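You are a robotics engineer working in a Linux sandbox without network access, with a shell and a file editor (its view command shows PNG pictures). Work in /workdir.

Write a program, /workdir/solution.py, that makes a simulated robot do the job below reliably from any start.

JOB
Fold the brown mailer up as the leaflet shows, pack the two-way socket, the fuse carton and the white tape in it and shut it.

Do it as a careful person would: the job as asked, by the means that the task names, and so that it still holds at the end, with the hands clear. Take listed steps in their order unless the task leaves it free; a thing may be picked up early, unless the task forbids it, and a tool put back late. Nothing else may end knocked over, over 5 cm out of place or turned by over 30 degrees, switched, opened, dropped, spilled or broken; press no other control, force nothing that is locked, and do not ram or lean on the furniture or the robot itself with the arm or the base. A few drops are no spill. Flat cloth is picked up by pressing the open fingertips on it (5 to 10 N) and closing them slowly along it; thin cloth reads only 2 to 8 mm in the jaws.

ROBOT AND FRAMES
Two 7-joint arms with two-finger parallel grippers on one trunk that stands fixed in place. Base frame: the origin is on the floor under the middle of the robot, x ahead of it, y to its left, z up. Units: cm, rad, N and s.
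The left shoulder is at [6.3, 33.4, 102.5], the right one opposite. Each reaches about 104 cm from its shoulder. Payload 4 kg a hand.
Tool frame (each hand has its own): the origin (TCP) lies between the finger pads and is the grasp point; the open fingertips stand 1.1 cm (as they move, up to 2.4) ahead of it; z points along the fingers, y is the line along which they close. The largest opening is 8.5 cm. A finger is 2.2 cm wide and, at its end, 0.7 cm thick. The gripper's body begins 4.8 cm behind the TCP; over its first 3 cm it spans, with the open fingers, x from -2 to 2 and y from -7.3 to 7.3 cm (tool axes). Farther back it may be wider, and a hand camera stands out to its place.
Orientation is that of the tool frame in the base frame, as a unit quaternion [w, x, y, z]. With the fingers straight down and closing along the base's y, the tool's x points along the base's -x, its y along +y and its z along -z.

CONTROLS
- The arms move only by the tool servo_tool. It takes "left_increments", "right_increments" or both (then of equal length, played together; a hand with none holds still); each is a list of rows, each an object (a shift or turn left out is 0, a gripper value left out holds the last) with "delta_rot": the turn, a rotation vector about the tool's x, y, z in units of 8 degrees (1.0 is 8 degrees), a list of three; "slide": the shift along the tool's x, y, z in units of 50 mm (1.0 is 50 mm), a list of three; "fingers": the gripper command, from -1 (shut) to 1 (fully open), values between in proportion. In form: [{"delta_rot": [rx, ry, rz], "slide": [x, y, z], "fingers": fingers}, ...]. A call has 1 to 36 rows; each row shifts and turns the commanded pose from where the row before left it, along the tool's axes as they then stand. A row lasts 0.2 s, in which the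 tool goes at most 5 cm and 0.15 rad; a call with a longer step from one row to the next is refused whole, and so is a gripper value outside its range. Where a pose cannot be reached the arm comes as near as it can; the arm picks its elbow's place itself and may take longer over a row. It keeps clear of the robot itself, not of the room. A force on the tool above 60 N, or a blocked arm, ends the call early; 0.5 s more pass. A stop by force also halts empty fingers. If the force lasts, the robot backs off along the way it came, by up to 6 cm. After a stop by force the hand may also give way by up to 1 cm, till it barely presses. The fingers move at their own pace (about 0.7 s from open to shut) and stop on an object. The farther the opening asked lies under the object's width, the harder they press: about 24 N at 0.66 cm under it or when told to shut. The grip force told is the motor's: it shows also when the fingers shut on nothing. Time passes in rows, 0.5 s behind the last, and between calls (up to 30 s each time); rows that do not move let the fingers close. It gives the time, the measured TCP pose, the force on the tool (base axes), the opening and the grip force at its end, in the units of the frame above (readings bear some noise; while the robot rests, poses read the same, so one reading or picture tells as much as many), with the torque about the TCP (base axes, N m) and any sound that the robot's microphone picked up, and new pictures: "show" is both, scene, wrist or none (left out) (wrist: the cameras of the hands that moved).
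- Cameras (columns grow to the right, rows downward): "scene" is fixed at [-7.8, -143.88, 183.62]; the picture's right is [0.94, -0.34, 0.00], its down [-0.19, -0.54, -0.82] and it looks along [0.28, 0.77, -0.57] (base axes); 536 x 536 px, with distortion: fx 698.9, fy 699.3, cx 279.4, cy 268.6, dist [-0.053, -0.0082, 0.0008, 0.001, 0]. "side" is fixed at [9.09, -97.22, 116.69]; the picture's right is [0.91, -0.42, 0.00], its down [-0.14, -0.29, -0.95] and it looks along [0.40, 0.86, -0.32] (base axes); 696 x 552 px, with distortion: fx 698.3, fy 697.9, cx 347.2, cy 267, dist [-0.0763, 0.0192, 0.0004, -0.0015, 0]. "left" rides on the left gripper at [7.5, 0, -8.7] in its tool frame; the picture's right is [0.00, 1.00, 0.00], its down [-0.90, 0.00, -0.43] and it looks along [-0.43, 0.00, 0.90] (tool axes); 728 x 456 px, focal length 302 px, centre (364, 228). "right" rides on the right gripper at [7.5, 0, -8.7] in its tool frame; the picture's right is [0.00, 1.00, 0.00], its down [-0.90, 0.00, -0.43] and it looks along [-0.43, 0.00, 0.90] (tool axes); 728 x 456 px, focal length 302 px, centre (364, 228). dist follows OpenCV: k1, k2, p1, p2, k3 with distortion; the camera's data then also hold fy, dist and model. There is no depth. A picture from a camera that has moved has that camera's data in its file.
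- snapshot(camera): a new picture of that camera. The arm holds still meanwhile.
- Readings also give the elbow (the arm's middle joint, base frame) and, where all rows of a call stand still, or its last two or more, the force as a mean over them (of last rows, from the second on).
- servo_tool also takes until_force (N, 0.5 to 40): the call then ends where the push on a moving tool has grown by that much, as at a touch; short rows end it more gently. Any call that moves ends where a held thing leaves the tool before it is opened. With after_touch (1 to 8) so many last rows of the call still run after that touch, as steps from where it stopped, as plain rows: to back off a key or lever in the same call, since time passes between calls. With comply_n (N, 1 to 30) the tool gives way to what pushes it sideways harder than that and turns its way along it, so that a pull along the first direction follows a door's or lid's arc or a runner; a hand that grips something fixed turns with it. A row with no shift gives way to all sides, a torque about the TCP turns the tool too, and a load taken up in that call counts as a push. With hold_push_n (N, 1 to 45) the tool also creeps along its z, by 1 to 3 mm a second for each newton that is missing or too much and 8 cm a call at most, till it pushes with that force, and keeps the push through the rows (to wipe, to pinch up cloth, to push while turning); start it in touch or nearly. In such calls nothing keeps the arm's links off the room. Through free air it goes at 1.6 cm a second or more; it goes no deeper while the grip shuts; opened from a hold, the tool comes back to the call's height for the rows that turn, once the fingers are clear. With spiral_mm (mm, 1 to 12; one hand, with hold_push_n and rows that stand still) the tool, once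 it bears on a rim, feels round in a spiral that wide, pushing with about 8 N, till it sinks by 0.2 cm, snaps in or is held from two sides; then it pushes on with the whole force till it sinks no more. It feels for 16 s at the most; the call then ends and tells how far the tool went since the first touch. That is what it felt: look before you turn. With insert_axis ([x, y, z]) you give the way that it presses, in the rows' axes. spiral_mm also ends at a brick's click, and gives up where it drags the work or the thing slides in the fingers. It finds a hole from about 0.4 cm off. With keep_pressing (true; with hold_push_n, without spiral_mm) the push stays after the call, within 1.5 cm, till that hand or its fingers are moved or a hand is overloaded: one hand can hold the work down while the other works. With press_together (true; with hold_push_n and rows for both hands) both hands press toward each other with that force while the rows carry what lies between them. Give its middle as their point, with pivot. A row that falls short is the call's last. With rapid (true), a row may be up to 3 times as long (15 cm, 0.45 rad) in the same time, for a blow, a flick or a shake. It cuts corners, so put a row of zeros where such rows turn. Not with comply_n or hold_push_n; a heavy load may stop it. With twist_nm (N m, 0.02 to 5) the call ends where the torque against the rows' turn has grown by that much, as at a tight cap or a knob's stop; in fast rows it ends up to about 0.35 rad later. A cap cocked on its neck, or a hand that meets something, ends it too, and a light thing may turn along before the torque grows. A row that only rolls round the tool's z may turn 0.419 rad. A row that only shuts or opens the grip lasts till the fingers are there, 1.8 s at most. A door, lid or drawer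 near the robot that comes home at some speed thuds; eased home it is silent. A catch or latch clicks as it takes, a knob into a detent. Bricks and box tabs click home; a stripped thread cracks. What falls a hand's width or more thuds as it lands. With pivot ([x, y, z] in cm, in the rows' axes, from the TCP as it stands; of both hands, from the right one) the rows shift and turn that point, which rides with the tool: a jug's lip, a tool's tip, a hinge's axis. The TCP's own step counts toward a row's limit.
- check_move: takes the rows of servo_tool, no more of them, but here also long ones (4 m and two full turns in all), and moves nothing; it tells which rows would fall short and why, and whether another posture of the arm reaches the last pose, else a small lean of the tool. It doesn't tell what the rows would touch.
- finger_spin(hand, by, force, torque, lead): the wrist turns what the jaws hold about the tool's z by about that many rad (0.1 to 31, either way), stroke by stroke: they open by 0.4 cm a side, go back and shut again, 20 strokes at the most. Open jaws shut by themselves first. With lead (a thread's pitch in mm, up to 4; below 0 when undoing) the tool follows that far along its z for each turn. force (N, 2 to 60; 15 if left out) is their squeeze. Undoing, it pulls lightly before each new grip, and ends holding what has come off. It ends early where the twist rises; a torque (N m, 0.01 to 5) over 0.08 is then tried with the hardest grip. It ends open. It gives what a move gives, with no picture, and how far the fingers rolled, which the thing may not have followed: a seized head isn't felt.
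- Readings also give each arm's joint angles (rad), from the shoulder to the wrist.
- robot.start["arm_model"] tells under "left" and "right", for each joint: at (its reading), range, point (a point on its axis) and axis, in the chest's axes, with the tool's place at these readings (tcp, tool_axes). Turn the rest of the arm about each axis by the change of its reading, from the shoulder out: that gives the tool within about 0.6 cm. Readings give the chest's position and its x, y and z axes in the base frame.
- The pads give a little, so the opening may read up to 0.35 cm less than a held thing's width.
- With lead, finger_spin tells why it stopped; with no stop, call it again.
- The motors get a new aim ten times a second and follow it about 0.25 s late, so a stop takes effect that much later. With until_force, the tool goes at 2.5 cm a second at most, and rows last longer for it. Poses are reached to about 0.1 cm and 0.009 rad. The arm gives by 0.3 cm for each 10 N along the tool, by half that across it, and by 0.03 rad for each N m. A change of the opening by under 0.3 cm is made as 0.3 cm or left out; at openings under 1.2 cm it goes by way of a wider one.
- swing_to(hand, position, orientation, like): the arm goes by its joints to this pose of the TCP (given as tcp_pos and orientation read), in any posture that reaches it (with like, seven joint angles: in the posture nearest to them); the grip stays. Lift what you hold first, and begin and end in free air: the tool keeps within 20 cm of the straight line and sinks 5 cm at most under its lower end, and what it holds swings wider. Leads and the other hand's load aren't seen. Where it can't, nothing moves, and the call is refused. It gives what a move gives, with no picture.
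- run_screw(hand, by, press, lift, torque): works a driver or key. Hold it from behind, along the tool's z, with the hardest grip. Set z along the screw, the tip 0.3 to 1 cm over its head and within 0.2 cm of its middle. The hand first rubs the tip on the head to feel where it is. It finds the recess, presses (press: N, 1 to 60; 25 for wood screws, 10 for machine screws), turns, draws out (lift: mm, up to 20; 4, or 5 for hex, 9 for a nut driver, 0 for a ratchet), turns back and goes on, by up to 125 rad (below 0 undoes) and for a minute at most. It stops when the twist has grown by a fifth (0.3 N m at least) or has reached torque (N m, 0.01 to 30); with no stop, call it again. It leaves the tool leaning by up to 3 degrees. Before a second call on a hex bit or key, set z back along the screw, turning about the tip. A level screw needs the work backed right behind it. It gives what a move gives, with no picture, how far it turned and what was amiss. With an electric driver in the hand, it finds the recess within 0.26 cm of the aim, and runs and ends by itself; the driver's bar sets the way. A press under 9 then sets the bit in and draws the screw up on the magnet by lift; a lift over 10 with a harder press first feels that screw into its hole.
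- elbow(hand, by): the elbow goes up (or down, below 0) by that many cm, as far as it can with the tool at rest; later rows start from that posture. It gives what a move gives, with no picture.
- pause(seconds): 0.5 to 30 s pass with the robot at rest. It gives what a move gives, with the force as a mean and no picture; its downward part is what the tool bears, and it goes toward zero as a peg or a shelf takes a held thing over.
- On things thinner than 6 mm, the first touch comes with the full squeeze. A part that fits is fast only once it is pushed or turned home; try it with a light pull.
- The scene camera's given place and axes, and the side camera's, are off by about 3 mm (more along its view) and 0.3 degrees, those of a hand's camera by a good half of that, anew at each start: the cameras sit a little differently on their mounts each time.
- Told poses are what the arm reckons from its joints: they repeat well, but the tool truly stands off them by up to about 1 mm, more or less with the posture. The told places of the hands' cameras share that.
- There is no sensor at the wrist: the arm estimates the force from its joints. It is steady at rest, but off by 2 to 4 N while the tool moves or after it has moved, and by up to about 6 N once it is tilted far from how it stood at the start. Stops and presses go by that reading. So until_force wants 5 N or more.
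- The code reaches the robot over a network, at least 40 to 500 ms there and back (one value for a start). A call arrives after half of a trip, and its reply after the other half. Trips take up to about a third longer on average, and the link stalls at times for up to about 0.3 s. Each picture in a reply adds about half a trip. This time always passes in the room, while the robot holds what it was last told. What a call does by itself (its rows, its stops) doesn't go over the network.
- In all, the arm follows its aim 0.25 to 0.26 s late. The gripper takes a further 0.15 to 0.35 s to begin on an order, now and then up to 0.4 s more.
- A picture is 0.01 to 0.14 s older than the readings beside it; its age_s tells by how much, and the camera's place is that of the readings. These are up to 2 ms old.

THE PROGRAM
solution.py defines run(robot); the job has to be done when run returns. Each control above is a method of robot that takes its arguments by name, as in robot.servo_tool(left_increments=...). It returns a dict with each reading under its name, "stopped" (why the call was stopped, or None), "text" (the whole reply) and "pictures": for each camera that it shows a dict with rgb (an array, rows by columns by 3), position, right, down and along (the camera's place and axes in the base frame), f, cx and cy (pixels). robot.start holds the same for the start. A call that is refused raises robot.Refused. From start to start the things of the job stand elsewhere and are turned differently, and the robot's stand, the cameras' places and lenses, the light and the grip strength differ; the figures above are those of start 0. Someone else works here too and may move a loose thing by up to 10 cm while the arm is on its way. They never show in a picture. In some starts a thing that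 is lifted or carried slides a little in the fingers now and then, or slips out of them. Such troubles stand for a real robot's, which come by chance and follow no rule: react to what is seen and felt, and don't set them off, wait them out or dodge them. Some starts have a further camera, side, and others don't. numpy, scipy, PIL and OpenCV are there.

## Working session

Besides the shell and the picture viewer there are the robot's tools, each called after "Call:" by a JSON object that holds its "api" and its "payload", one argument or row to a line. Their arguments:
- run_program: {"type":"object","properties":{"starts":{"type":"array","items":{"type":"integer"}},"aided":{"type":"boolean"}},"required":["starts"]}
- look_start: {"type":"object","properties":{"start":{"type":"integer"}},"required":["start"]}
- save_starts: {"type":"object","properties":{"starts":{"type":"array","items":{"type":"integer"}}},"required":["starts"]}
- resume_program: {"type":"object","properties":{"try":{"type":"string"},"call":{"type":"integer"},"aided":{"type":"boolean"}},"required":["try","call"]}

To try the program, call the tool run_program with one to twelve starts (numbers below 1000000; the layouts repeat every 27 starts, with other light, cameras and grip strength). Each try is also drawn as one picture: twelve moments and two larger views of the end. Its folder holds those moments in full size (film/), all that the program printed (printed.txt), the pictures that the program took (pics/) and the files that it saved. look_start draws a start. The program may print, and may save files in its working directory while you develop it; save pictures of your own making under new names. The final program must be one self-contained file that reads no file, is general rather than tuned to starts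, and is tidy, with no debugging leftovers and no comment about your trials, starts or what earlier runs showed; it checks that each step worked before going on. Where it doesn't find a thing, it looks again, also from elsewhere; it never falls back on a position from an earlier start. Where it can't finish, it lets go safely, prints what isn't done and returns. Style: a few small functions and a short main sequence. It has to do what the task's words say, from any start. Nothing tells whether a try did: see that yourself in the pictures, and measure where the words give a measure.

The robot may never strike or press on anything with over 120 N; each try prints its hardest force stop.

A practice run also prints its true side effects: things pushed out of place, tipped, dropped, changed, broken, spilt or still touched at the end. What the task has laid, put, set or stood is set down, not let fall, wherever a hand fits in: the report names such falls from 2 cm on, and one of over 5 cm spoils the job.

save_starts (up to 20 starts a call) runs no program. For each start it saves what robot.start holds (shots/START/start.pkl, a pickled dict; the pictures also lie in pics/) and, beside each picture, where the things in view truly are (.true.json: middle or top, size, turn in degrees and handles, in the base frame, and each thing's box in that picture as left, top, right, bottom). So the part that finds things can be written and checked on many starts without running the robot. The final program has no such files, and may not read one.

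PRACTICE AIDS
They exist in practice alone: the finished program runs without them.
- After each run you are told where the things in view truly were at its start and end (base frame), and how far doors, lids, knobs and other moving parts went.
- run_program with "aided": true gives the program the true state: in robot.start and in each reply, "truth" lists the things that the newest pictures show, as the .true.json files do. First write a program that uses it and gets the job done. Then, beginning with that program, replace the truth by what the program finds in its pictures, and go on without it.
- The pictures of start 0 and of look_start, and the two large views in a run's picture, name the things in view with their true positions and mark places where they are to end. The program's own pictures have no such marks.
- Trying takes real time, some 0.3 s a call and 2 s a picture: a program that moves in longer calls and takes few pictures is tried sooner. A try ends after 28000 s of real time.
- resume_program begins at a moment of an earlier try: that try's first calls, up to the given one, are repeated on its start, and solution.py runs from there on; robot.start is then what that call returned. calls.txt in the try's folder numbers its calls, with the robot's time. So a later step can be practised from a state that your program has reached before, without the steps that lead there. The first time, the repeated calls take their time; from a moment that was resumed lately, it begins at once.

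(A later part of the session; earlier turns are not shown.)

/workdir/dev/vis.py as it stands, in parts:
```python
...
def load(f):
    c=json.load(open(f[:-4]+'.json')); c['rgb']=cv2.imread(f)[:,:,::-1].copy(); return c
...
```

View /workdir/dev/m.png

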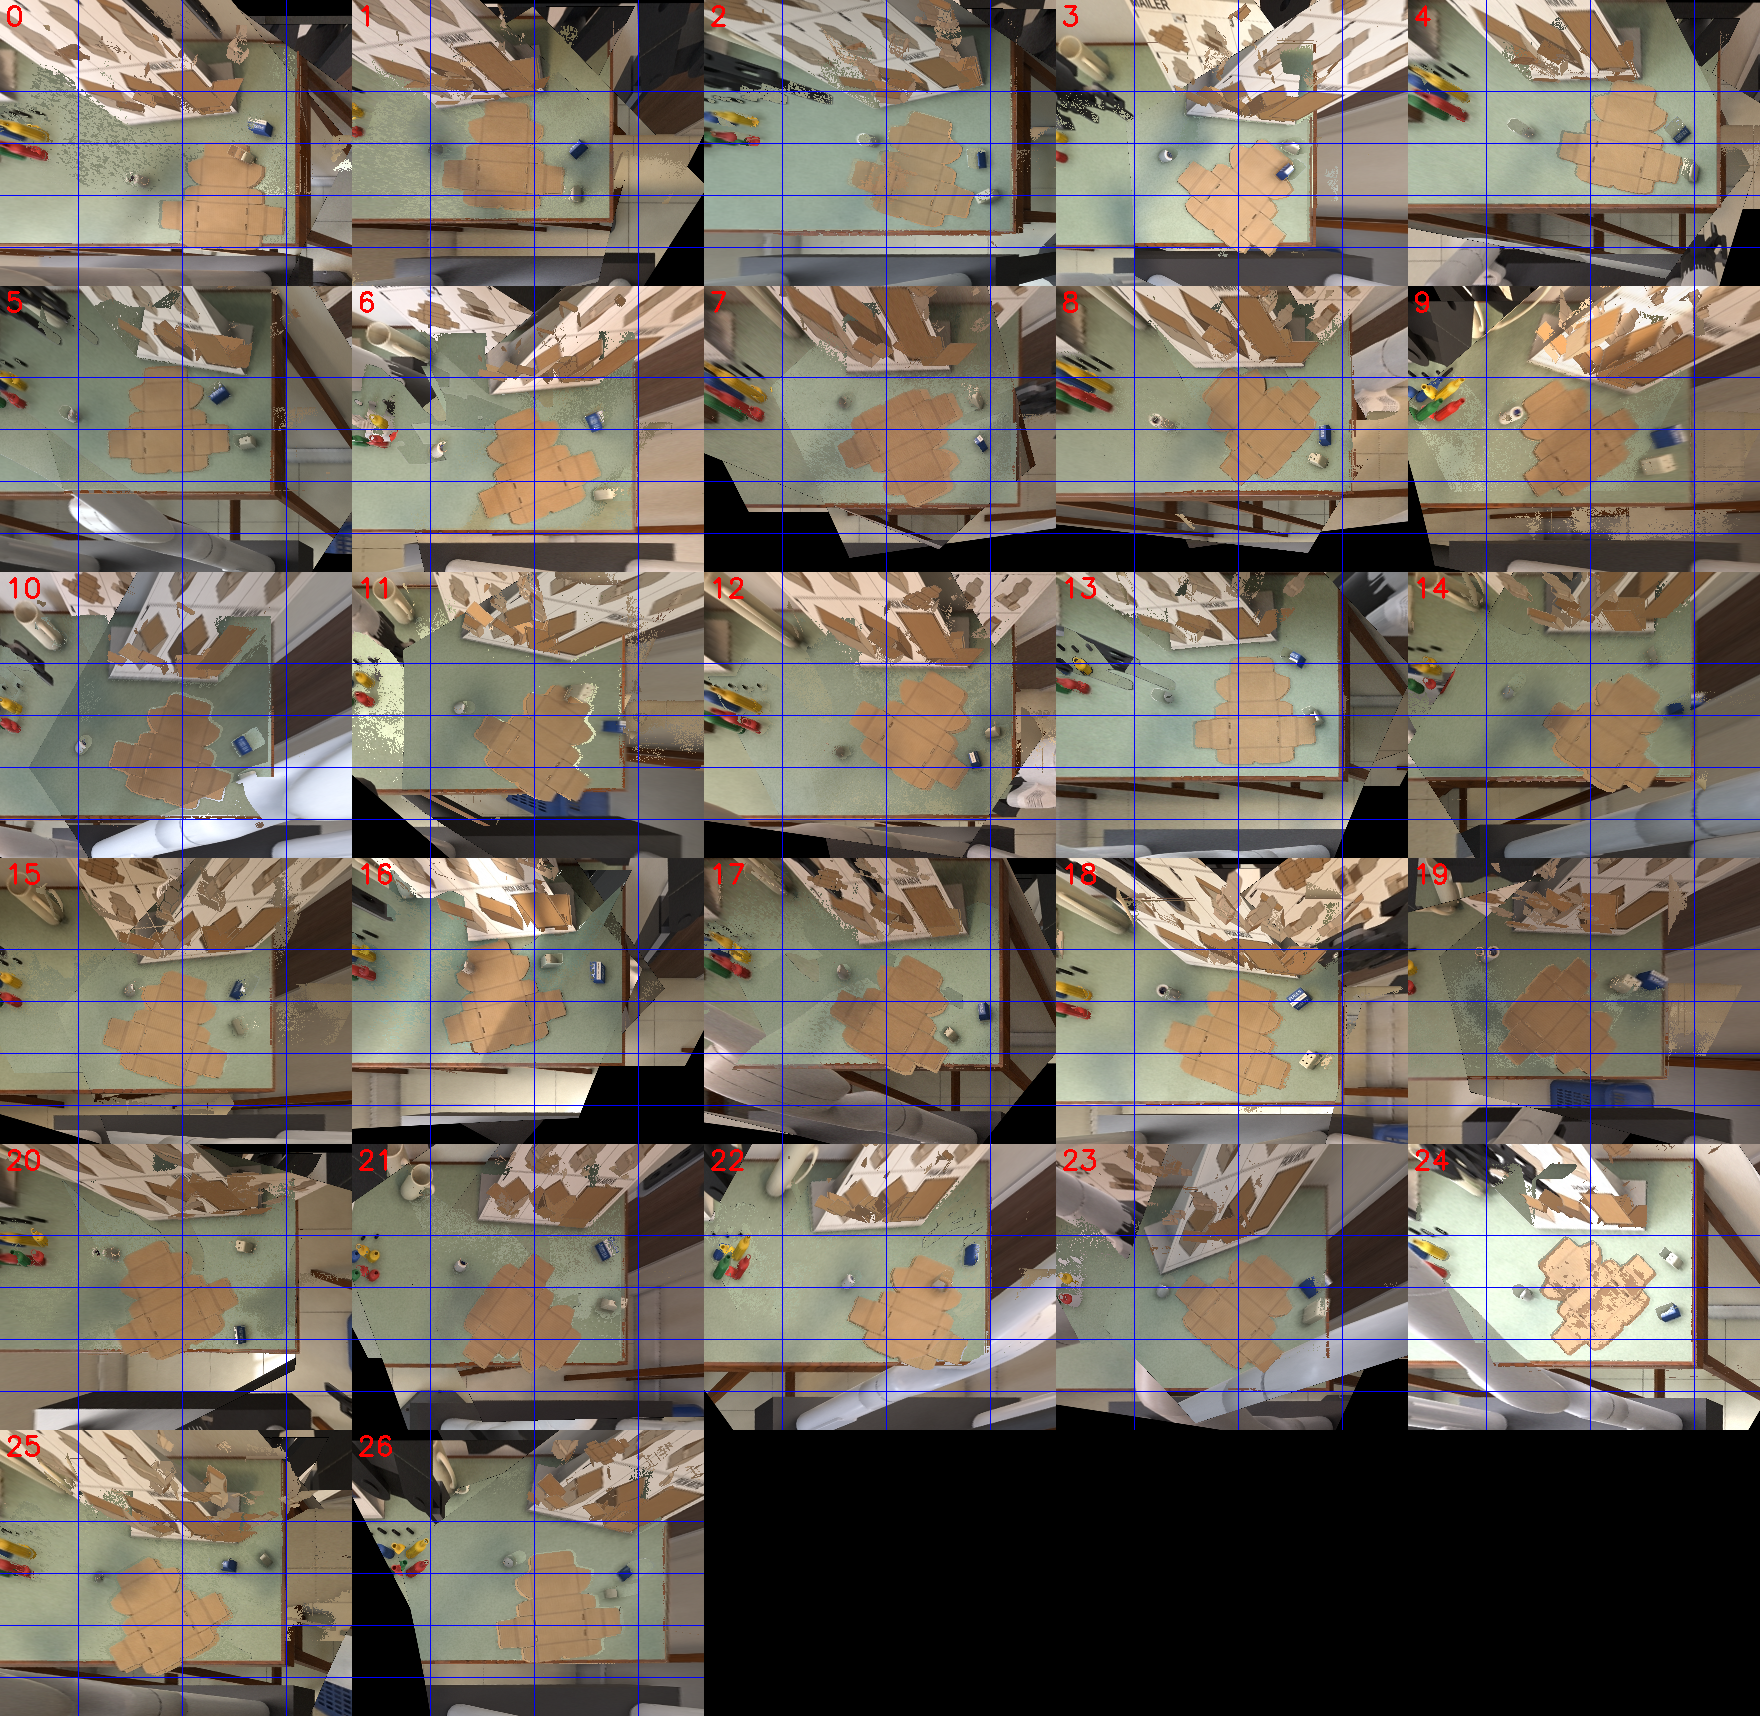

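```bash
cd /workdir; cat > dev/p1_motion.py <<'E'
import cv2
import numpy as np
from scipy.spatial.transform import Rotation as Rot

HANDS = {1: "right", -1: "left"}
FINGERS_DOWN = np.diag([1.0, -1.0, -1.0])
CAMERA_IN_TOOL = np.array([7.5, 0.0, -8.7])


class Failed(Exception):
    """A step that could not be done."""


def vec(*values):
    return np.array(values, float)


def sin(degrees):
    return np.sin(np.radians(degrees))


def cos(degrees):
    return np.cos(np.radians(degrees))


def wrap(degrees, period=360.0):
    return (degrees + period / 2) % period - period / 2


def turn2(degrees):
    return np.array([[cos(degrees), -sin(degrees)], [sin(degrees), cos(degrees)]])


def turn3(axis, degrees):
    return Rot.from_rotvec(np.radians(degrees) * np.asarray(axis, float)).as_matrix()


# ---------------------------------------------------------------- hand poses
# A pose is [x, y, z, lean x, lean y, heading, opening]: the point between the
# fingertips, how far the hand leans from upright (degrees), the side that its
# camera is on (degrees) and the opening.

def pose(x, y, z, lean=(0, 0), heading=90, opening=0):
    return vec(x, y, z, *lean, heading, opening)


def shifted(p, dx=0, dy=0, dz=0, opening=None):
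    return vec(p[0] + dx, p[1] + dy, p[2] + dz, *p[3:6], p[6] if opening is None else opening)


def tip_ahead(opening):
    """How far the fingertips stand ahead of the TCP."""
    return 2.4 - 5.7 * (cos(6) - np.sqrt(1 - (max(opening, 0) / 11.4 - sin(6)) ** 2))


def axes_of(p):
    return turn3((-p[4], p[3], 0), 1) @ turn3((0, 0, 1), p[5]) @ FINGERS_DOWN


def tool_of(p):
    axes = axes_of(p)
    return p[:3] - axes[:, 2] * tip_ahead(p[6]), axes


def pose_of(tip, axes, heading_near, opening):
    back = -axes[:, 2]
    lean = back[:2] / max(np.hypot(*back[:2]), 1e-9) * np.degrees(np.arccos(min(back[2], 1.0)))
    x = turn3((-lean[1], lean[0], 0), -1) @ axes[:, 0]
    heading = heading_near + wrap(np.degrees(np.arctan2(x[1], x[0])) - heading_near)
    return vec(*tip, *lean, heading, opening)


def read_tool(reply, side):
    w, x, y, z = reply[HANDS[side] + "_orientation"]
    return vec(*reply[HANDS[side] + "_tcp_pos"]), Rot.from_quat([x, y, z, w]).as_matrix()


class Frame:
    """A level frame on the table. Poses are written for the right hand and mirrored for the left."""

    def __init__(self, x, y, z, yaw):
        self.origin, self.yaw = vec(x, y, z), yaw

    def points(self, local):
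        return np.asarray(local, float) @ turn3((0, 0, 1), self.yaw).T + self.origin

    def local(self, points):
        return (np.asarray(points, float) - self.origin) @ turn3((0, 0, 1), self.yaw)

    def place(self, side, p):
        heading = p[5] if side > 0 else 180 - p[5]
        lean = turn2(self.yaw) @ (side * p[3], p[4])
        return vec(*self.points((side * p[0], p[1], p[2])), *lean, heading + self.yaw, p[6])


class Kinematics:
    """One arm's joints, to choose postures and to know what it reaches."""

    def __init__(self, start, side):
        model, chest = start["arm_model"][HANDS[side]], vec(*start["chest position"])
        self.at, self.limits = vec(*model["at"]), np.array(model["range"])
        self.points, self.axes = np.array(model["point"]) + chest, np.array(model["axis"])
        self.tcp, self.tool = vec(*model["tcp"]) + chest, read_tool(start, side)[1]

    def forward(self, q):
        turn, shift, points, axes = np.eye(3), np.zeros(3), [], []
        steps = Rot.from_rotvec(self.axes * (q - self.at)[:, None]).as_matrix()
        for point, axis, step in zip(self.points, self.axes, steps):
            points.append(turn @ point + shift)
            axes.append(turn @ axis)
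            shift, turn = shift + turn @ (point - step @ point), turn @ step
        return turn @ self.tcp + shift, turn @ self.tool, np.array(points), np.array(axes)

    def solve(self, p):
        """Joint angles with the elbow up for a pose, or None if it is out of reach."""
        tcp, tool = tool_of(p)
        bearing = np.arctan2(*(tcp - self.points[0])[1::-1])
        rest = vec(-bearing, 0.6, 0, 1.5, 0, 1.1, 0)
        q = rest + vec(0, 0, 0, 0, 0, 0, np.clip(np.radians(p[5]) - bearing, -3, 3) * self.roll_sign())
        for i in range(60):
            at, axes_now, points, axes = self.forward(q)
            error = np.r_[(tcp - at) / 30, Rot.from_matrix(tool @ axes_now.T).as_rotvec()]
            jacobian = np.vstack([np.cross(axes, at - points).T / 30, axes.T])
            inverse = jacobian.T @ np.linalg.inv(jacobian @ jacobian.T + 1e-3 * np.eye(6))
            step = inverse @ error
            if i < 45:
                step += (np.eye(7) - inverse @ jacobian) @ ((rest - q) * vec(0, 0.3, 0.3, 0, 0.1, 0.15, 0))
            q = np.clip(q + step * min(1, 0.4 / max(np.abs(step).max(), 1e-9)), *self.limits.T)
        return q if np.linalg.norm(error) < 0.01 else None

    def roll_sign(self):
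        return -np.sign(self.axes[6] @ self.tool[:, 2])


class Arms:
    """Moves the hands through lists of poses and keeps track of what they were told."""

    def __init__(self, robot):
        self.robot, self.reply = robot, robot.start
        self.kinematics = {side: Kinematics(robot.start, side) for side in HANDS}
        self.told = {side: pose(0, 0, 0, heading=0, opening=8.5) for side in HANDS}
        for side in HANDS:
            self.told[side] = self.measured(side)

    def reading(self, side, name):
        return np.array(self.reply[f"{HANDS[side]}_{name}"])

    def measured(self, side):
        tcp, axes = read_tool(self.reply, side)
        heading, opening = self.told[side][5:]
        return pose_of(tcp + axes[:, 2] * tip_ahead(opening), axes, heading, opening)

    def swing(self, side, p):
        """Goes by the joints to a pose in free air, in a posture with the elbow up."""
        p = shifted(p, opening=self.told[side][6])
        like = self.kinematics[side].solve(p)
        if like is None:
            raise Failed("a pose is out of reach")
        tcp, axes = tool_of(p)
        self.reply = self.robot.swing_to(hand=HANDS[side], position=tcp.tolist(), like=like.tolist(),
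                                         orientation=np.roll(Rot.from_matrix(axes).as_quat(), 1).tolist())
        self.told[side] = p

    def steps(self, ways, step):
        """Cuts the ways, which have equally many poses, into steps that one row can make."""
        now = {side: self.told[side] for side in ways}
        for leg in zip(*ways.values()):
            goal = dict(zip(ways, leg))
            count = 1
            for side in ways:
                change = goal[side] - now[side]
                angle = np.hypot(*change[3:5]) + abs(change[5])
                length = np.linalg.norm(change[:3]) + 0.04 * np.hypot(*change[3:5]) + 0.2 * abs(change[6])
                count = max(count, int(np.ceil(max(length / step, angle / 8, abs(change[6]) / 2) - 1e-6)))
            for i in range(1, count + 1):
                yield {side: now[side] + (goal[side] - now[side]) * i / count for side in ways}
            now = goal

    def move(self, ways, step=4.0, **options):
        """Runs {side: poses}. Tells whether the whole way was made."""
        steps = list(self.steps(ways, step))
        for first in range(0, len(steps), 36):
            rows = {HANDS[side] + "_increments": [] for side in ways}
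            for poses in steps[first:first + 36]:
                for side, p in poses.items():
                    rows[HANDS[side] + "_increments"].append(row(self.told[side], p))
                    self.told[side] = p
            self.reply = self.robot.servo_tool(**rows, **options)
            if self.reply["stopped"] or "out of reach" in self.reply["text"]:
                for side in ways:
                    self.told[side] = self.measured(side)
                return False
        return True

    def go(self, side, *poses, **options):
        return self.move({side: poses}, **options)


def row(old, new):
    (tcp, axes), (next_tcp, next_axes) = tool_of(old), tool_of(new)
    return {"slide": (axes.T @ (next_tcp - tcp) / 5).tolist(),
            "delta_rot": (Rot.from_matrix(axes.T @ next_axes).as_rotvec(degrees=True) / 8).tolist(),
            "fingers": float(np.clip(new[6] / 4.25 - 1, -1, 1))}

E
cat > dev/dbg.py <<'E'

# ---- development only
np.set_printoptions(precision=2,suppress=True,linewidth=200)
class Dbg:
    T={}; fresh=set(); box=None; quiet=False
def note(r):
    if 'truth' in r:
        Dbg.fresh=set()
        for t in r['truth']:
            n=t['name'].replace('brown mailer ',''); Dbg.T[n]=t; Dbg.fresh.add(n)
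def true_box():
    m=Dbg.T['brown mailer']; yaw=m['yaw']
    return Frame(*m['centre'][:2],72.0,yaw)
ABBR={'lid':'lid','tuck flap':'tuck','left lid wing':'lwing','right lid wing':'rwing'}
def state():
    if not Dbg.T: return ''
    m=Dbg.T['brown mailer']; b=Dbg.box or true_box()
    o=[f"{ABBR.get(n,''.join(w[0] for w in n.split()))}={t['now']:.0f}" for n,t in sorted(Dbg.T.items()) if 'now' in t and n in Dbg.fresh and abs(t['now'])>1.5]
    c=b.local(m['centre'])
    return f"M({c[0]:.1f},{c[1]:.1f}) y{wrap(m['yaw']-b.yaw):.0f}"+(f" tilt{m['tilt']}" if m['tilt'] else '')+' '+' '.join(o)
_move=Arms.move
def dmove(self,ways,step=4.0,tag='',**k):
    ok=_move(self,ways,step,**k); note(self.reply)
    R=turn3((0,0,1),(Dbg.box.yaw if Dbg.box else -90))
    if not ok: print('  !!',[l[:220] for l in self.reply['text'].split('\n') if 'out of reach' in l or 'stopped' in l])
    snd=[l for l in self.reply['text'].split('\n') if 'sound' in l or 'click' in l or 'thud' in l]
    if not Dbg.quiet or tag or snd:
        o=[]
        for s in ways:
            e=(self.measured(s)[:3]-ways[s][-1][:3])@R; F=self.reading(s,'force')@R
            o.append(f"{HANDS[s][0]} e({e[0]:.2f},{e[1]:.2f},{e[2]:.2f}) F({F[0]:.0f},{F[1]:.0f},{F[2]:.0f})"+(f" w{float(self.reading(s,'width')):.2f}" if ways[s][-1][6]<8.4 and float(self.reading(s,'width'))>0.05 else ''))
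        print(tag,f"{self.reply['t']:.0f}s",*o,state(),*snd)
    return ok
Arms.move=dmove
def snap(arms,*cams):
    for c in cams:
        r=arms.robot.snapshot(camera=c); note(r)
    print('snap',state())
def joints(arms): print('q',arms.reading(-1,'joint angles'),arms.reading(1,'joint angles'))
E
cat > dev/t4.py <<'E'
def run(robot):
    note(robot.start); arms=Arms(robot)
    W=Frame(45,2,72,-90)
    for s in (1,-1): arms.swing(s,W.place(s,pose(24,0,28,heading=90)))
    joints(arms)
    b=true_box()
    def corner(f,s,z): return f.place(s,pose(14.75+0.65+0.0,-s*(5.8+1.1+0.0),z,heading=90))
    def out(f,s,z): return f.place(s,pose(16.4,-s*7.9,z,heading=90))
    arms.move({s:[out(b,s,8),out(b,s,1)] for s in HANDS})
    arms.move({s:[out(b,s,0.0),corner(b,s,0.0)] for s in HANDS},step=0.5)
    fs=[Frame(*(b.origin+(W.origin-b.origin)*k),b.yaw+(W.yaw-b.yaw)*k) for k in np.linspace(0,1,4)[1:]]
    Dbg.box=W
    arms.move({s:[corner(f,s,0.0) for f in fs] for s in HANDS},step=1)
    arms.move({s:[out(W,s,0.3),out(W,s,6)] for s in HANDS},step=2)
    box=W
    # holder: right, spread along u, leaning toward the robot; lifter: left at the tuck flap
    hold=lambda z: box.place(1,pose(1,1.5,z,lean=(0,-25),heading=90,opening=8.5))
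    arms.go(-1,box.place(-1,pose(20,20,10,heading=0,opening=4)))
    arms.go(1,hold(8),hold(1.5)); arms.go(1,hold(-0.1),step=0.5)
    def P(v,z): return box.place(-1,pose(4,v-2,z+0.2,lean=(0,4.3),heading=0,opening=4))
    arms.go(-1,P(29.5,6),P(29.5,1)); arms.go(-1,P(29.5,-0.1),step=0.5)
    joints(arms)
    arms.go(-1,P(28.2,-0.1),step=0.3)
    snap(arms,'scene')
    for a in (3,6,10,15,20,25,30,35,40):
        r=22.55-0.012*min(a,25)
        arms.go(-1,P(5.65+r*cos(a),r*sin(a)),step=0.4)
    snap(arms,'scene')
    arms.go(-1,P(5.65+25*cos(a),25*sin(a)),step=1)
    snap(arms,'scene')
E
cat > dev/mk <<'E'
#!/bin/bash
cd /workdir/dev; cat "$@" > ../solution.py; python3 -m py_compile ../solution.py
E
chmod +x dev/mk; dev/mk p1_motion.py dbg.py t4.py; python3 - <<'E'
import pickle
exec(open('/workdir/solution.py').read())
d=pickle.load(open('/workdir/shots/5/start.pkl','rb'))
W=Frame(45,2,72,-90)
for s in (1,-1):
    k=Kinematics(d,s)
    for p in (pose(24,0,28,heading=90),pose(4,27,0,lean=(0,4),heading=0),pose(1,1.5,0,lean=(0,-25),heading=90),pose(1,1.5,0,lean=(0,-25),heading=270),pose(1,1.5,0,lean=(30,0),heading=270),pose(1,1.5,0,lean=(60,0),heading=180)): print(s,k.solve(W.place(s,p)))
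E
```

```text
1 [ 0.26  0.26 -0.01  1.63  0.    1.25 -0.27]
1 None
1 [ 1.18  0.85  0.4   1.93  0.37  0.15 -1.3 ]
1 [1.18 0.85 0.4  1.93 0.37 0.15 1.84]
1 [ 0.04  0.96 -0.54  1.87 -0.26  0.21  3.05]
1 [-0.15  1.2  -0.39  1.91 -1.49  0.68  3.05]
-1 [ 0.17  0.24 -0.01  1.66  0.    1.25 -0.18]
-1 [ 0.37  1.52  0.01  0.03 -0.04  1.65 -1.95]
-1 [ 1.16  0.83  0.45  2.04  0.12  0.04 -1.01]
-1 [1.16 0.83 0.45 2.04 0.12 0.04 2.13]
-1 [-0.07  0.96 -0.58  1.92 -0.18  0.21  3.05]
-1 [-0.05  1.15 -0.1   1.93 -1.51  0.96  3.05]
```

```bash
cd /workdir; ls; ls dev; cat dev/p1_motion.py
```

```text
__pycache__
dev
pics
runs
shots
solution.py
start0
dbg.py
lib0.py
m.png
m2.png
maps.py
mk
p1_motion.py
summ.py
t1.py
t2.py
t3.py
t4.py
vis.py
import cv2
import numpy as np
from scipy.spatial.transform import Rotation as Rot

HANDS = {1: "right", -1: "left"}
FINGERS_DOWN = np.diag([1.0, -1.0, -1.0])
CAMERA_IN_TOOL = np.array([7.5, 0.0, -8.7])


class Failed(Exception):
    """A step that could not be done."""


def vec(*values):
    return np.array(values, float)


def sin(degrees):
    return np.sin(np.radians(degrees))


def cos(degrees):
    return np.cos(np.radians(degrees))


def wrap(degrees, period=360.0):
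    return (degrees + period / 2) % period - period / 2


def turn2(degrees):
    return np.array([[cos(degrees), -sin(degrees)], [sin(degrees), cos(degrees)]])


def turn3(axis, degrees):
    return Rot.from_rotvec(np.radians(degrees) * np.asarray(axis, float)).as_matrix()


# ---------------------------------------------------------------- hand poses
# A pose is [x, y, z, lean x, lean y, heading, opening]: the point between the
# fingertips, how far the hand leans from upright (degrees), the side that its
# camera is on (degrees) and the opening.

def pose(x, y, z, lean=(0, 0), heading=90, opening=0):
    return vec(x, y, z, *lean, heading, opening)


def shifted(p, dx=0, dy=0, dz=0, opening=None):
    return vec(p[0] + dx, p[1] + dy, p[2] + dz, *p[3:6], p[6] if opening is None else opening)


def tip_ahead(opening):
    """How far the fingertips stand ahead of the TCP."""
    return 2.4 - 5.7 * (cos(6) - np.sqrt(1 - (max(opening, 0) / 11.4 - sin(6)) ** 2))


def axes_of(p):
    return turn3((-p[4], p[3], 0), 1) @ turn3((0, 0, 1), p[5]) @ FINGERS_DOWN


def tool_of(p):
    axes = axes_of(p)
    return p[:3] - axes[:, 2] * tip_ahead(p[6]), axes


def pose_of(tip, axes, heading_near, opening):
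    back = -axes[:, 2]
    lean = back[:2] / max(np.hypot(*back[:2]), 1e-9) * np.degrees(np.arccos(min(back[2], 1.0)))
    x = turn3((-lean[1], lean[0], 0), -1) @ axes[:, 0]
    heading = heading_near + wrap(np.degrees(np.arctan2(x[1], x[0])) - heading_near)
    return vec(*tip, *lean, heading, opening)


def read_tool(reply, side):
    w, x, y, z = reply[HANDS[side] + "_orientation"]
    return vec(*reply[HANDS[side] + "_tcp_pos"]), Rot.from_quat([x, y, z, w]).as_matrix()


class Frame:
    """A level frame on the table. Poses are written for the right hand and mirrored for the left."""

    def __init__(self, x, y, z, yaw):
        self.origin, self.yaw = vec(x, y, z), yaw

    def points(self, local):
        return np.asarray(local, float) @ turn3((0, 0, 1), self.yaw).T + self.origin

    def local(self, points):
        return (np.asarray(points, float) - self.origin) @ turn3((0, 0, 1), self.yaw)

    def place(self, side, p):
        heading = p[5] if side > 0 else 180 - p[5]
        lean = turn2(self.yaw) @ (side * p[3], p[4])
        return vec(*self.points((side * p[0], p[1], p[2])), *lean, heading + self.yaw, p[6])


class Kinematics:
    """One arm's joints, to choose postures and to know what it reaches."""

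    def __init__(self, start, side):
        model, chest = start["arm_model"][HANDS[side]], vec(*start["chest position"])
        self.at, self.limits = vec(*model["at"]), np.array(model["range"])
        self.points, self.axes = np.array(model["point"]) + chest, np.array(model["axis"])
        self.tcp, self.tool = vec(*model["tcp"]) + chest, read_tool(start, side)[1]

    def forward(self, q):
        turn, shift, points, axes = np.eye(3), np.zeros(3), [], []
        steps = Rot.from_rotvec(self.axes * (q - self.at)[:, None]).as_matrix()
        for point, axis, step in zip(self.points, self.axes, steps):
            points.append(turn @ point + shift)
            axes.append(turn @ axis)
            shift, turn = shift + turn @ (point - step @ point), turn @ step
        return turn @ self.tcp + shift, turn @ self.tool, np.array(points), np.array(axes)

    def solve(self, p):
        """Joint angles with the elbow up for a pose, or None if it is out of reach."""
        tcp, tool = tool_of(p)
        bearing = np.arctan2(*(tcp - self.points[0])[1::-1])
        rest = vec(-bearing, 0.6, 0, 1.5, 0, 1.1, 0)
        q = rest + vec(0, 0, 0, 0, 0, 0, np.clip(np.radians(p[5]) - bearing, -3, 3) * self.roll_sign())
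        for i in range(60):
            at, axes_now, points, axes = self.forward(q)
            error = np.r_[(tcp - at) / 30, Rot.from_matrix(tool @ axes_now.T).as_rotvec()]
            jacobian = np.vstack([np.cross(axes, at - points).T / 30, axes.T])
            inverse = jacobian.T @ np.linalg.inv(jacobian @ jacobian.T + 1e-3 * np.eye(6))
            step = inverse @ error
            if i < 45:
                step += (np.eye(7) - inverse @ jacobian) @ ((rest - q) * vec(0, 0.3, 0.3, 0, 0.1, 0.15, 0))
            q = np.clip(q + step * min(1, 0.4 / max(np.abs(step).max(), 1e-9)), *self.limits.T)
        return q if np.linalg.norm(error) < 0.01 else None

    def roll_sign(self):
        return -np.sign(self.axes[6] @ self.tool[:, 2])


class Arms:
    """Moves the hands through lists of poses and keeps track of what they were told."""

    def __init__(self, robot):
        self.robot, self.reply = robot, robot.start
        self.kinematics = {side: Kinematics(robot.start, side) for side in HANDS}
        self.told = {side: pose(0, 0, 0, heading=0, opening=8.5) for side in HANDS}
        for side in HANDS:
            self.told[side] = self.measured(side)

    def reading(self, side, name):
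        return np.array(self.reply[f"{HANDS[side]}_{name}"])

    def measured(self, side):
        tcp, axes = read_tool(self.reply, side)
        heading, opening = self.told[side][5:]
        return pose_of(tcp + axes[:, 2] * tip_ahead(opening), axes, heading, opening)

    def swing(self, side, p):
        """Goes by the joints to a pose in free air, in a posture with the elbow up."""
        p = shifted(p, opening=self.told[side][6])
        like = self.kinematics[side].solve(p)
        if like is None:
            raise Failed("a pose is out of reach")
        tcp, axes = tool_of(p)
        self.reply = self.robot.swing_to(hand=HANDS[side], position=tcp.tolist(), like=like.tolist(),
                                         orientation=np.roll(Rot.from_matrix(axes).as_quat(), 1).tolist())
        self.told[side] = p

    def steps(self, ways, step):
        """Cuts the ways, which have equally many poses, into steps that one row can make."""
        now = {side: self.told[side] for side in ways}
        for leg in zip(*ways.values()):
            goal = dict(zip(ways, leg))
            count = 1
            for side in ways:
                change = goal[side] - now[side]
                angle = np.hypot(*change[3:5]) + abs(change[5])
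                length = np.linalg.norm(change[:3]) + 0.04 * np.hypot(*change[3:5]) + 0.2 * abs(change[6])
                count = max(count, int(np.ceil(max(length / step, angle / 8, abs(change[6]) / 2) - 1e-6)))
            for i in range(1, count + 1):
                yield {side: now[side] + (goal[side] - now[side]) * i / count for side in ways}
            now = goal

    def move(self, ways, step=4.0, **options):
        """Runs {side: poses}. Tells whether the whole way was made."""
        steps = list(self.steps(ways, step))
        for first in range(0, len(steps), 36):
            rows = {HANDS[side] + "_increments": [] for side in ways}
            for poses in steps[first:first + 36]:
                for side, p in poses.items():
                    rows[HANDS[side] + "_increments"].append(row(self.told[side], p))
                    self.told[side] = p
            self.reply = self.robot.servo_tool(**rows, **options)
            if self.reply["stopped"] or "out of reach" in self.reply["text"]:
                for side in ways:
                    self.told[side] = self.measured(side)
                return False
        return True

    def go(self, side, *poses, **options):
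        return self.move({side: poses}, **options)


def row(old, new):
    (tcp, axes), (next_tcp, next_axes) = tool_of(old), tool_of(new)
    return {"slide": (axes.T @ (next_tcp - tcp) / 5).tolist(),
            "delta_rot": (Rot.from_matrix(axes.T @ next_axes).as_rotvec(degrees=True) / 8).tolist(),
            "fingers": float(np.clip(new[6] / 4.25 - 1, -1, 1))}
```

```bash
cd /workdir; cat dev/dbg.py; cat dev/t4.py; cat dev/mk; cat dev/vis.py; ls runs
```

```text
# ---- development only
np.set_printoptions(precision=2,suppress=True,linewidth=200)
class Dbg:
    T={}; fresh=set(); box=None; quiet=False
def note(r):
    if 'truth' in r:
        Dbg.fresh=set()
        for t in r['truth']:
            n=t['name'].replace('brown mailer ',''); Dbg.T[n]=t; Dbg.fresh.add(n)
def true_box():
    m=Dbg.T['brown mailer']; yaw=m['yaw']
    return Frame(*m['centre'][:2],72.0,yaw)
ABBR={'lid':'lid','tuck flap':'tuck','left lid wing':'lwing','right lid wing':'rwing'}
def state():
    if not Dbg.T: return ''
    m=Dbg.T['brown mailer']; b=Dbg.box or true_box()
    o=[f"{ABBR.get(n,''.join(w[0] for w in n.split()))}={t['now']:.0f}" for n,t in sorted(Dbg.T.items()) if 'now' in t and n in Dbg.fresh and abs(t['now'])>1.5]
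    c=b.local(m['centre'])
    return f"M({c[0]:.1f},{c[1]:.1f}) y{wrap(m['yaw']-b.yaw):.0f}"+(f" tilt{m['tilt']}" if m['tilt'] else '')+' '+' '.join(o)
_move=Arms.move
def dmove(self,ways,step=4.0,tag='',**k):
    ok=_move(self,ways,step,**k); note(self.reply)
    R=turn3((0,0,1),(Dbg.box.yaw if Dbg.box else -90))
    if not ok: print('  !!',[l[:220] for l in self.reply['text'].split('\n') if 'out of reach' in l or 'stopped' in l])
    snd=[l for l in self.reply['text'].split('\n') if 'sound' in l or 'click' in l or 'thud' in l]
    if not Dbg.quiet or tag or snd:
        o=[]
        for s in ways:
            e=(self.measured(s)[:3]-ways[s][-1][:3])@R; F=self.reading(s,'force')@R
            o.append(f"{HANDS[s][0]} e({e[0]:.2f},{e[1]:.2f},{e[2]:.2f}) F({F[0]:.0f},{F[1]:.0f},{F[2]:.0f})"+(f" w{float(self.reading(s,'width')):.2f}" if ways[s][-1][6]<8.4 and float(self.reading(s,'width'))>0.05 else ''))
        print(tag,f"{self.reply['t']:.0f}s",*o,state(),*snd)
    return ok
Arms.move=dmove
def snap(arms,*cams):
    for c in cams:
        r=arms.robot.snapshot(camera=c); note(r)
    print('snap',state())
def joints(arms): print('q',arms.reading(-1,'joint angles'),arms.reading(1,'joint angles'))
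def run(robot):
    note(robot.start); arms=Arms(robot)
    W=Frame(45,2,72,-90)
    for s in (1,-1): arms.swing(s,W.place(s,pose(24,0,28,heading=90)))
    joints(arms)
    b=true_box()
    def corner(f,s,z): return f.place(s,pose(14.75+0.65+0.0,-s*(5.8+1.1+0.0),z,heading=90))
    def out(f,s,z): return f.place(s,pose(16.4,-s*7.9,z,heading=90))
    arms.move({s:[out(b,s,8),out(b,s,1)] for s in HANDS})
    arms.move({s:[out(b,s,0.0),corner(b,s,0.0)] for s in HANDS},step=0.5)
    fs=[Frame(*(b.origin+(W.origin-b.origin)*k),b.yaw+(W.yaw-b.yaw)*k) for k in np.linspace(0,1,4)[1:]]
    Dbg.box=W
    arms.move({s:[corner(f,s,0.0) for f in fs] for s in HANDS},step=1)
    arms.move({s:[out(W,s,0.3),out(W,s,6)] for s in HANDS},step=2)
    box=W
    # holder: right, spread along u, leaning toward the robot; lifter: left at the tuck flap
    hold=lambda z: box.place(1,pose(1,1.5,z,lean=(0,-25),heading=90,opening=8.5))
    arms.go(-1,box.place(-1,pose(20,20,10,heading=0,opening=4)))
    arms.go(1,hold(8),hold(1.5)); arms.go(1,hold(-0.1),step=0.5)
    def P(v,z): return box.place(-1,pose(4,v-2,z+0.2,lean=(0,4.3),heading=0,opening=4))
    arms.go(-1,P(29.5,6),P(29.5,1)); arms.go(-1,P(29.5,-0.1),step=0.5)
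    joints(arms)
    arms.go(-1,P(28.2,-0.1),step=0.3)
    snap(arms,'scene')
    for a in (3,6,10,15,20,25,30,35,40):
        r=22.55-0.012*min(a,25)
        arms.go(-1,P(5.65+r*cos(a),r*sin(a)),step=0.4)
    snap(arms,'scene')
    arms.go(-1,P(5.65+25*cos(a),25*sin(a)),step=1)
    snap(arms,'scene')
#!/bin/bash
cd /workdir/dev; cat "$@" > ../solution.py; python3 -m py_compile ../solution.py
import cv2,numpy as np,json
def load(f):
    c=json.load(open(f[:-4]+'.json')); c['rgb']=cv2.imread(f)[:,:,::-1].copy(); return c
def project(c,P):
    P=np.asarray(P,float)-np.array(c['position'])
    z=P@np.array(c['along']); x=P@np.array(c['right'])/z; y=P@np.array(c['down'])/z
    if 'dist' in c:
        k1,k2,p1,p2,k3=c['dist']; r=x*x+y*y; k=1+r*(k1+r*(k2+r*k3))
        x,y=x*k+2*p1*x*y+p2*(r+2*x*x),y*k+p1*(r+2*y*y)+2*p2*x*y
    return np.stack([c['f']*x+c['cx'],c.get('fy',c['f'])*y+c['cy']],-1)
003_start23
004_start13
005_start13
006_start13
007_start13
008_start13
009_start13
010_start13
011_start13
012_start13
013_start13
014_start13
015_start13
```

```bash
cd /workdir; ls start0/pics pics runs/015_start13 runs/003_start23/pics; cat runs/015_start13/printed.txt | tail -40
```

```text
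pics:

runs/003_start23/pics:
000_left.json
000_left.png
000_right.json
000_right.png
000_scene.json
000_scene.png
000_side.json
000_side.png
004_left.json
004_left.png
006_left.json
006_left.png
009_left.json
009_left.png
011_left.json
011_left.png
013_left.json
013_left.png
017_left.json
017_left.png
020_left.json
020_left.png
022_left.json
022_left.png
024_left.json
024_left.png
027_left.json
027_left.png

runs/015_start13:
calls.txt
film
film.png
pics
printed.txt
solution.py

start0/pics:
000_left.json
000_left.png
000_right.json
000_right.png
000_scene.json
000_scene.png
000_side.json
000_side.png
 r 1.4 e [ 0.03 -0.07  0.06] 0.1 F [-0.71 -0.38  0.4 ] w 0.0 M[0.  0.  0.2] y-88 t0  
 l 5.1 e [ 0.06  0.05 -0.04] 0.3 F [-0.53 -0.98  1.4 ] w 8.52 M[0.  0.  0.2] y-88 t0  
 l 6.9 e [0.11 0.09 0.78] 0.2 F [ 0.08 -3.3  22.  ] w 8.55 M[0.  0.  0.2] y-88 t0  
 l 8.6 e [0.99 0.14 0.68] 1.5 F [12.89 -3.45 17.4 ] w 8.64 M[0.  0.  0.2] y-88 t0  
 l 11.2 e [-0.59  0.19  0.69] 1.3 F [-13.48  -2.13  19.8 ] w 8.67 M[0.  0.  0.2] y-88 t0  
 l 14.1 e [ 0.09  0.07 -0.01] 0.1 F [-0.09 -2.5   0.3 ] w 8.52 M[0.  0.  0.2] y-88 t0  
 l 15.6 e [0.13 0.15 0.77] 0.2 F [-3.7  -5.77 12.  ] w 8.55 M[0.  0.  0.1] y-88 t0  
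 l 18.0 e [0.14 0.54 0.72] 0.7 F [-1.28  3.35  8.7 ] w 8.67 M[ 0.22 -2.21  0.1 ] y-86 t0  
 l 20.1 e [0.62 0.2  0.68] 1.2 F [ 5.47 -0.89 10.5 ] w 8.67 M[-1.19 -2.46  0.1 ] y-87 t0  
 l 23.4 e [ 0.03  0.1  -0.07] 0.3 F [ 0.19 -0.21  1.6 ] w 0.0 M[-1.29 -2.46  0.2 ] y-87 t0  
 l 25.3 e [ 0.04 -0.08 -0.05] 0.2 F [ 0.05 -0.9   0.4 ] w 0.0 M[0.  0.  0.2] y-87 t0  
 l 27.7 e [-0.01  0.08  1.62] 0.9 F [-9.2  -7.33 31.3 ] w 0.0 M[0.  0.  0.1] y-87 t0  
 r 33.0 e [-0.01 -0.04  0.02] 0.4 F [ 0.74 -1.14  2.3 ] w 8.52 M[ 0.1  -0.01  0.1 ] y-87 t0  
 r 35.2 e [ 0.09 -0.55 -0.01] 0.9 F [ 1.95 -8.71  3.6 ] w 8.55 M[0.11 0.19 0.1 ] y-87 t0  
 r 36.8 e [ 0.1  -0.46 -0.15] 0.8 F [ 3.   -9.67 -0.5 ] w 8.55 M[0.12 0.29 0.1 ] y-87 t0 fw=2 
 r 38.3 e [ 0.11 -0.45 -0.17] 0.8 F [ 3.34 -8.89 -1.9 ] w 8.55 M[0.12 0.29 0.1 ] y-87 t0 fw=6 
 r 40.0 e [ 0.15 -0.45 -0.2 ] 0.8 F [ 4.37 -8.24 -1.5 ] w 8.55 M[0.12 0.29 0.1 ] y-87 t0 fw=10 
 r 42.0 e [ 0.16 -0.42 -0.27] 0.8 F [ 2.69 -9.85 -1.7 ] w 8.52 M[0.12 0.39 0.1 ] y-86 t0 fw=15 
 r 43.9 e [ 0.12 -0.38 -0.19] 0.8 F [ 3.31 -9.49 -1.5 ] w 8.55 M[0.12 0.39 0.1 ] y-86 t0 fw=21 
 r 45.9 e [0.02 0.02 0.03] 0.2 F [ 1.16 -0.86 -0.5 ] w 8.52 M[0.12 0.39 0.1 ] y-86 t0 fw=4 
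 r 47.9 e [ 0.19 -0.03 -0.15] 0.4 F [-0.65 -0.87  0.  ] w 8.52 M[0.12 0.39 0.1 ] y-86 t0 fw=4 
 r 50.6 e [ 0.13 -0.04 -0.14] 0.4 F [-0.27  0.52  1.3 ] w 8.52 M[0.12 0.39 0.1 ] y-86 t0 fw=4 
```

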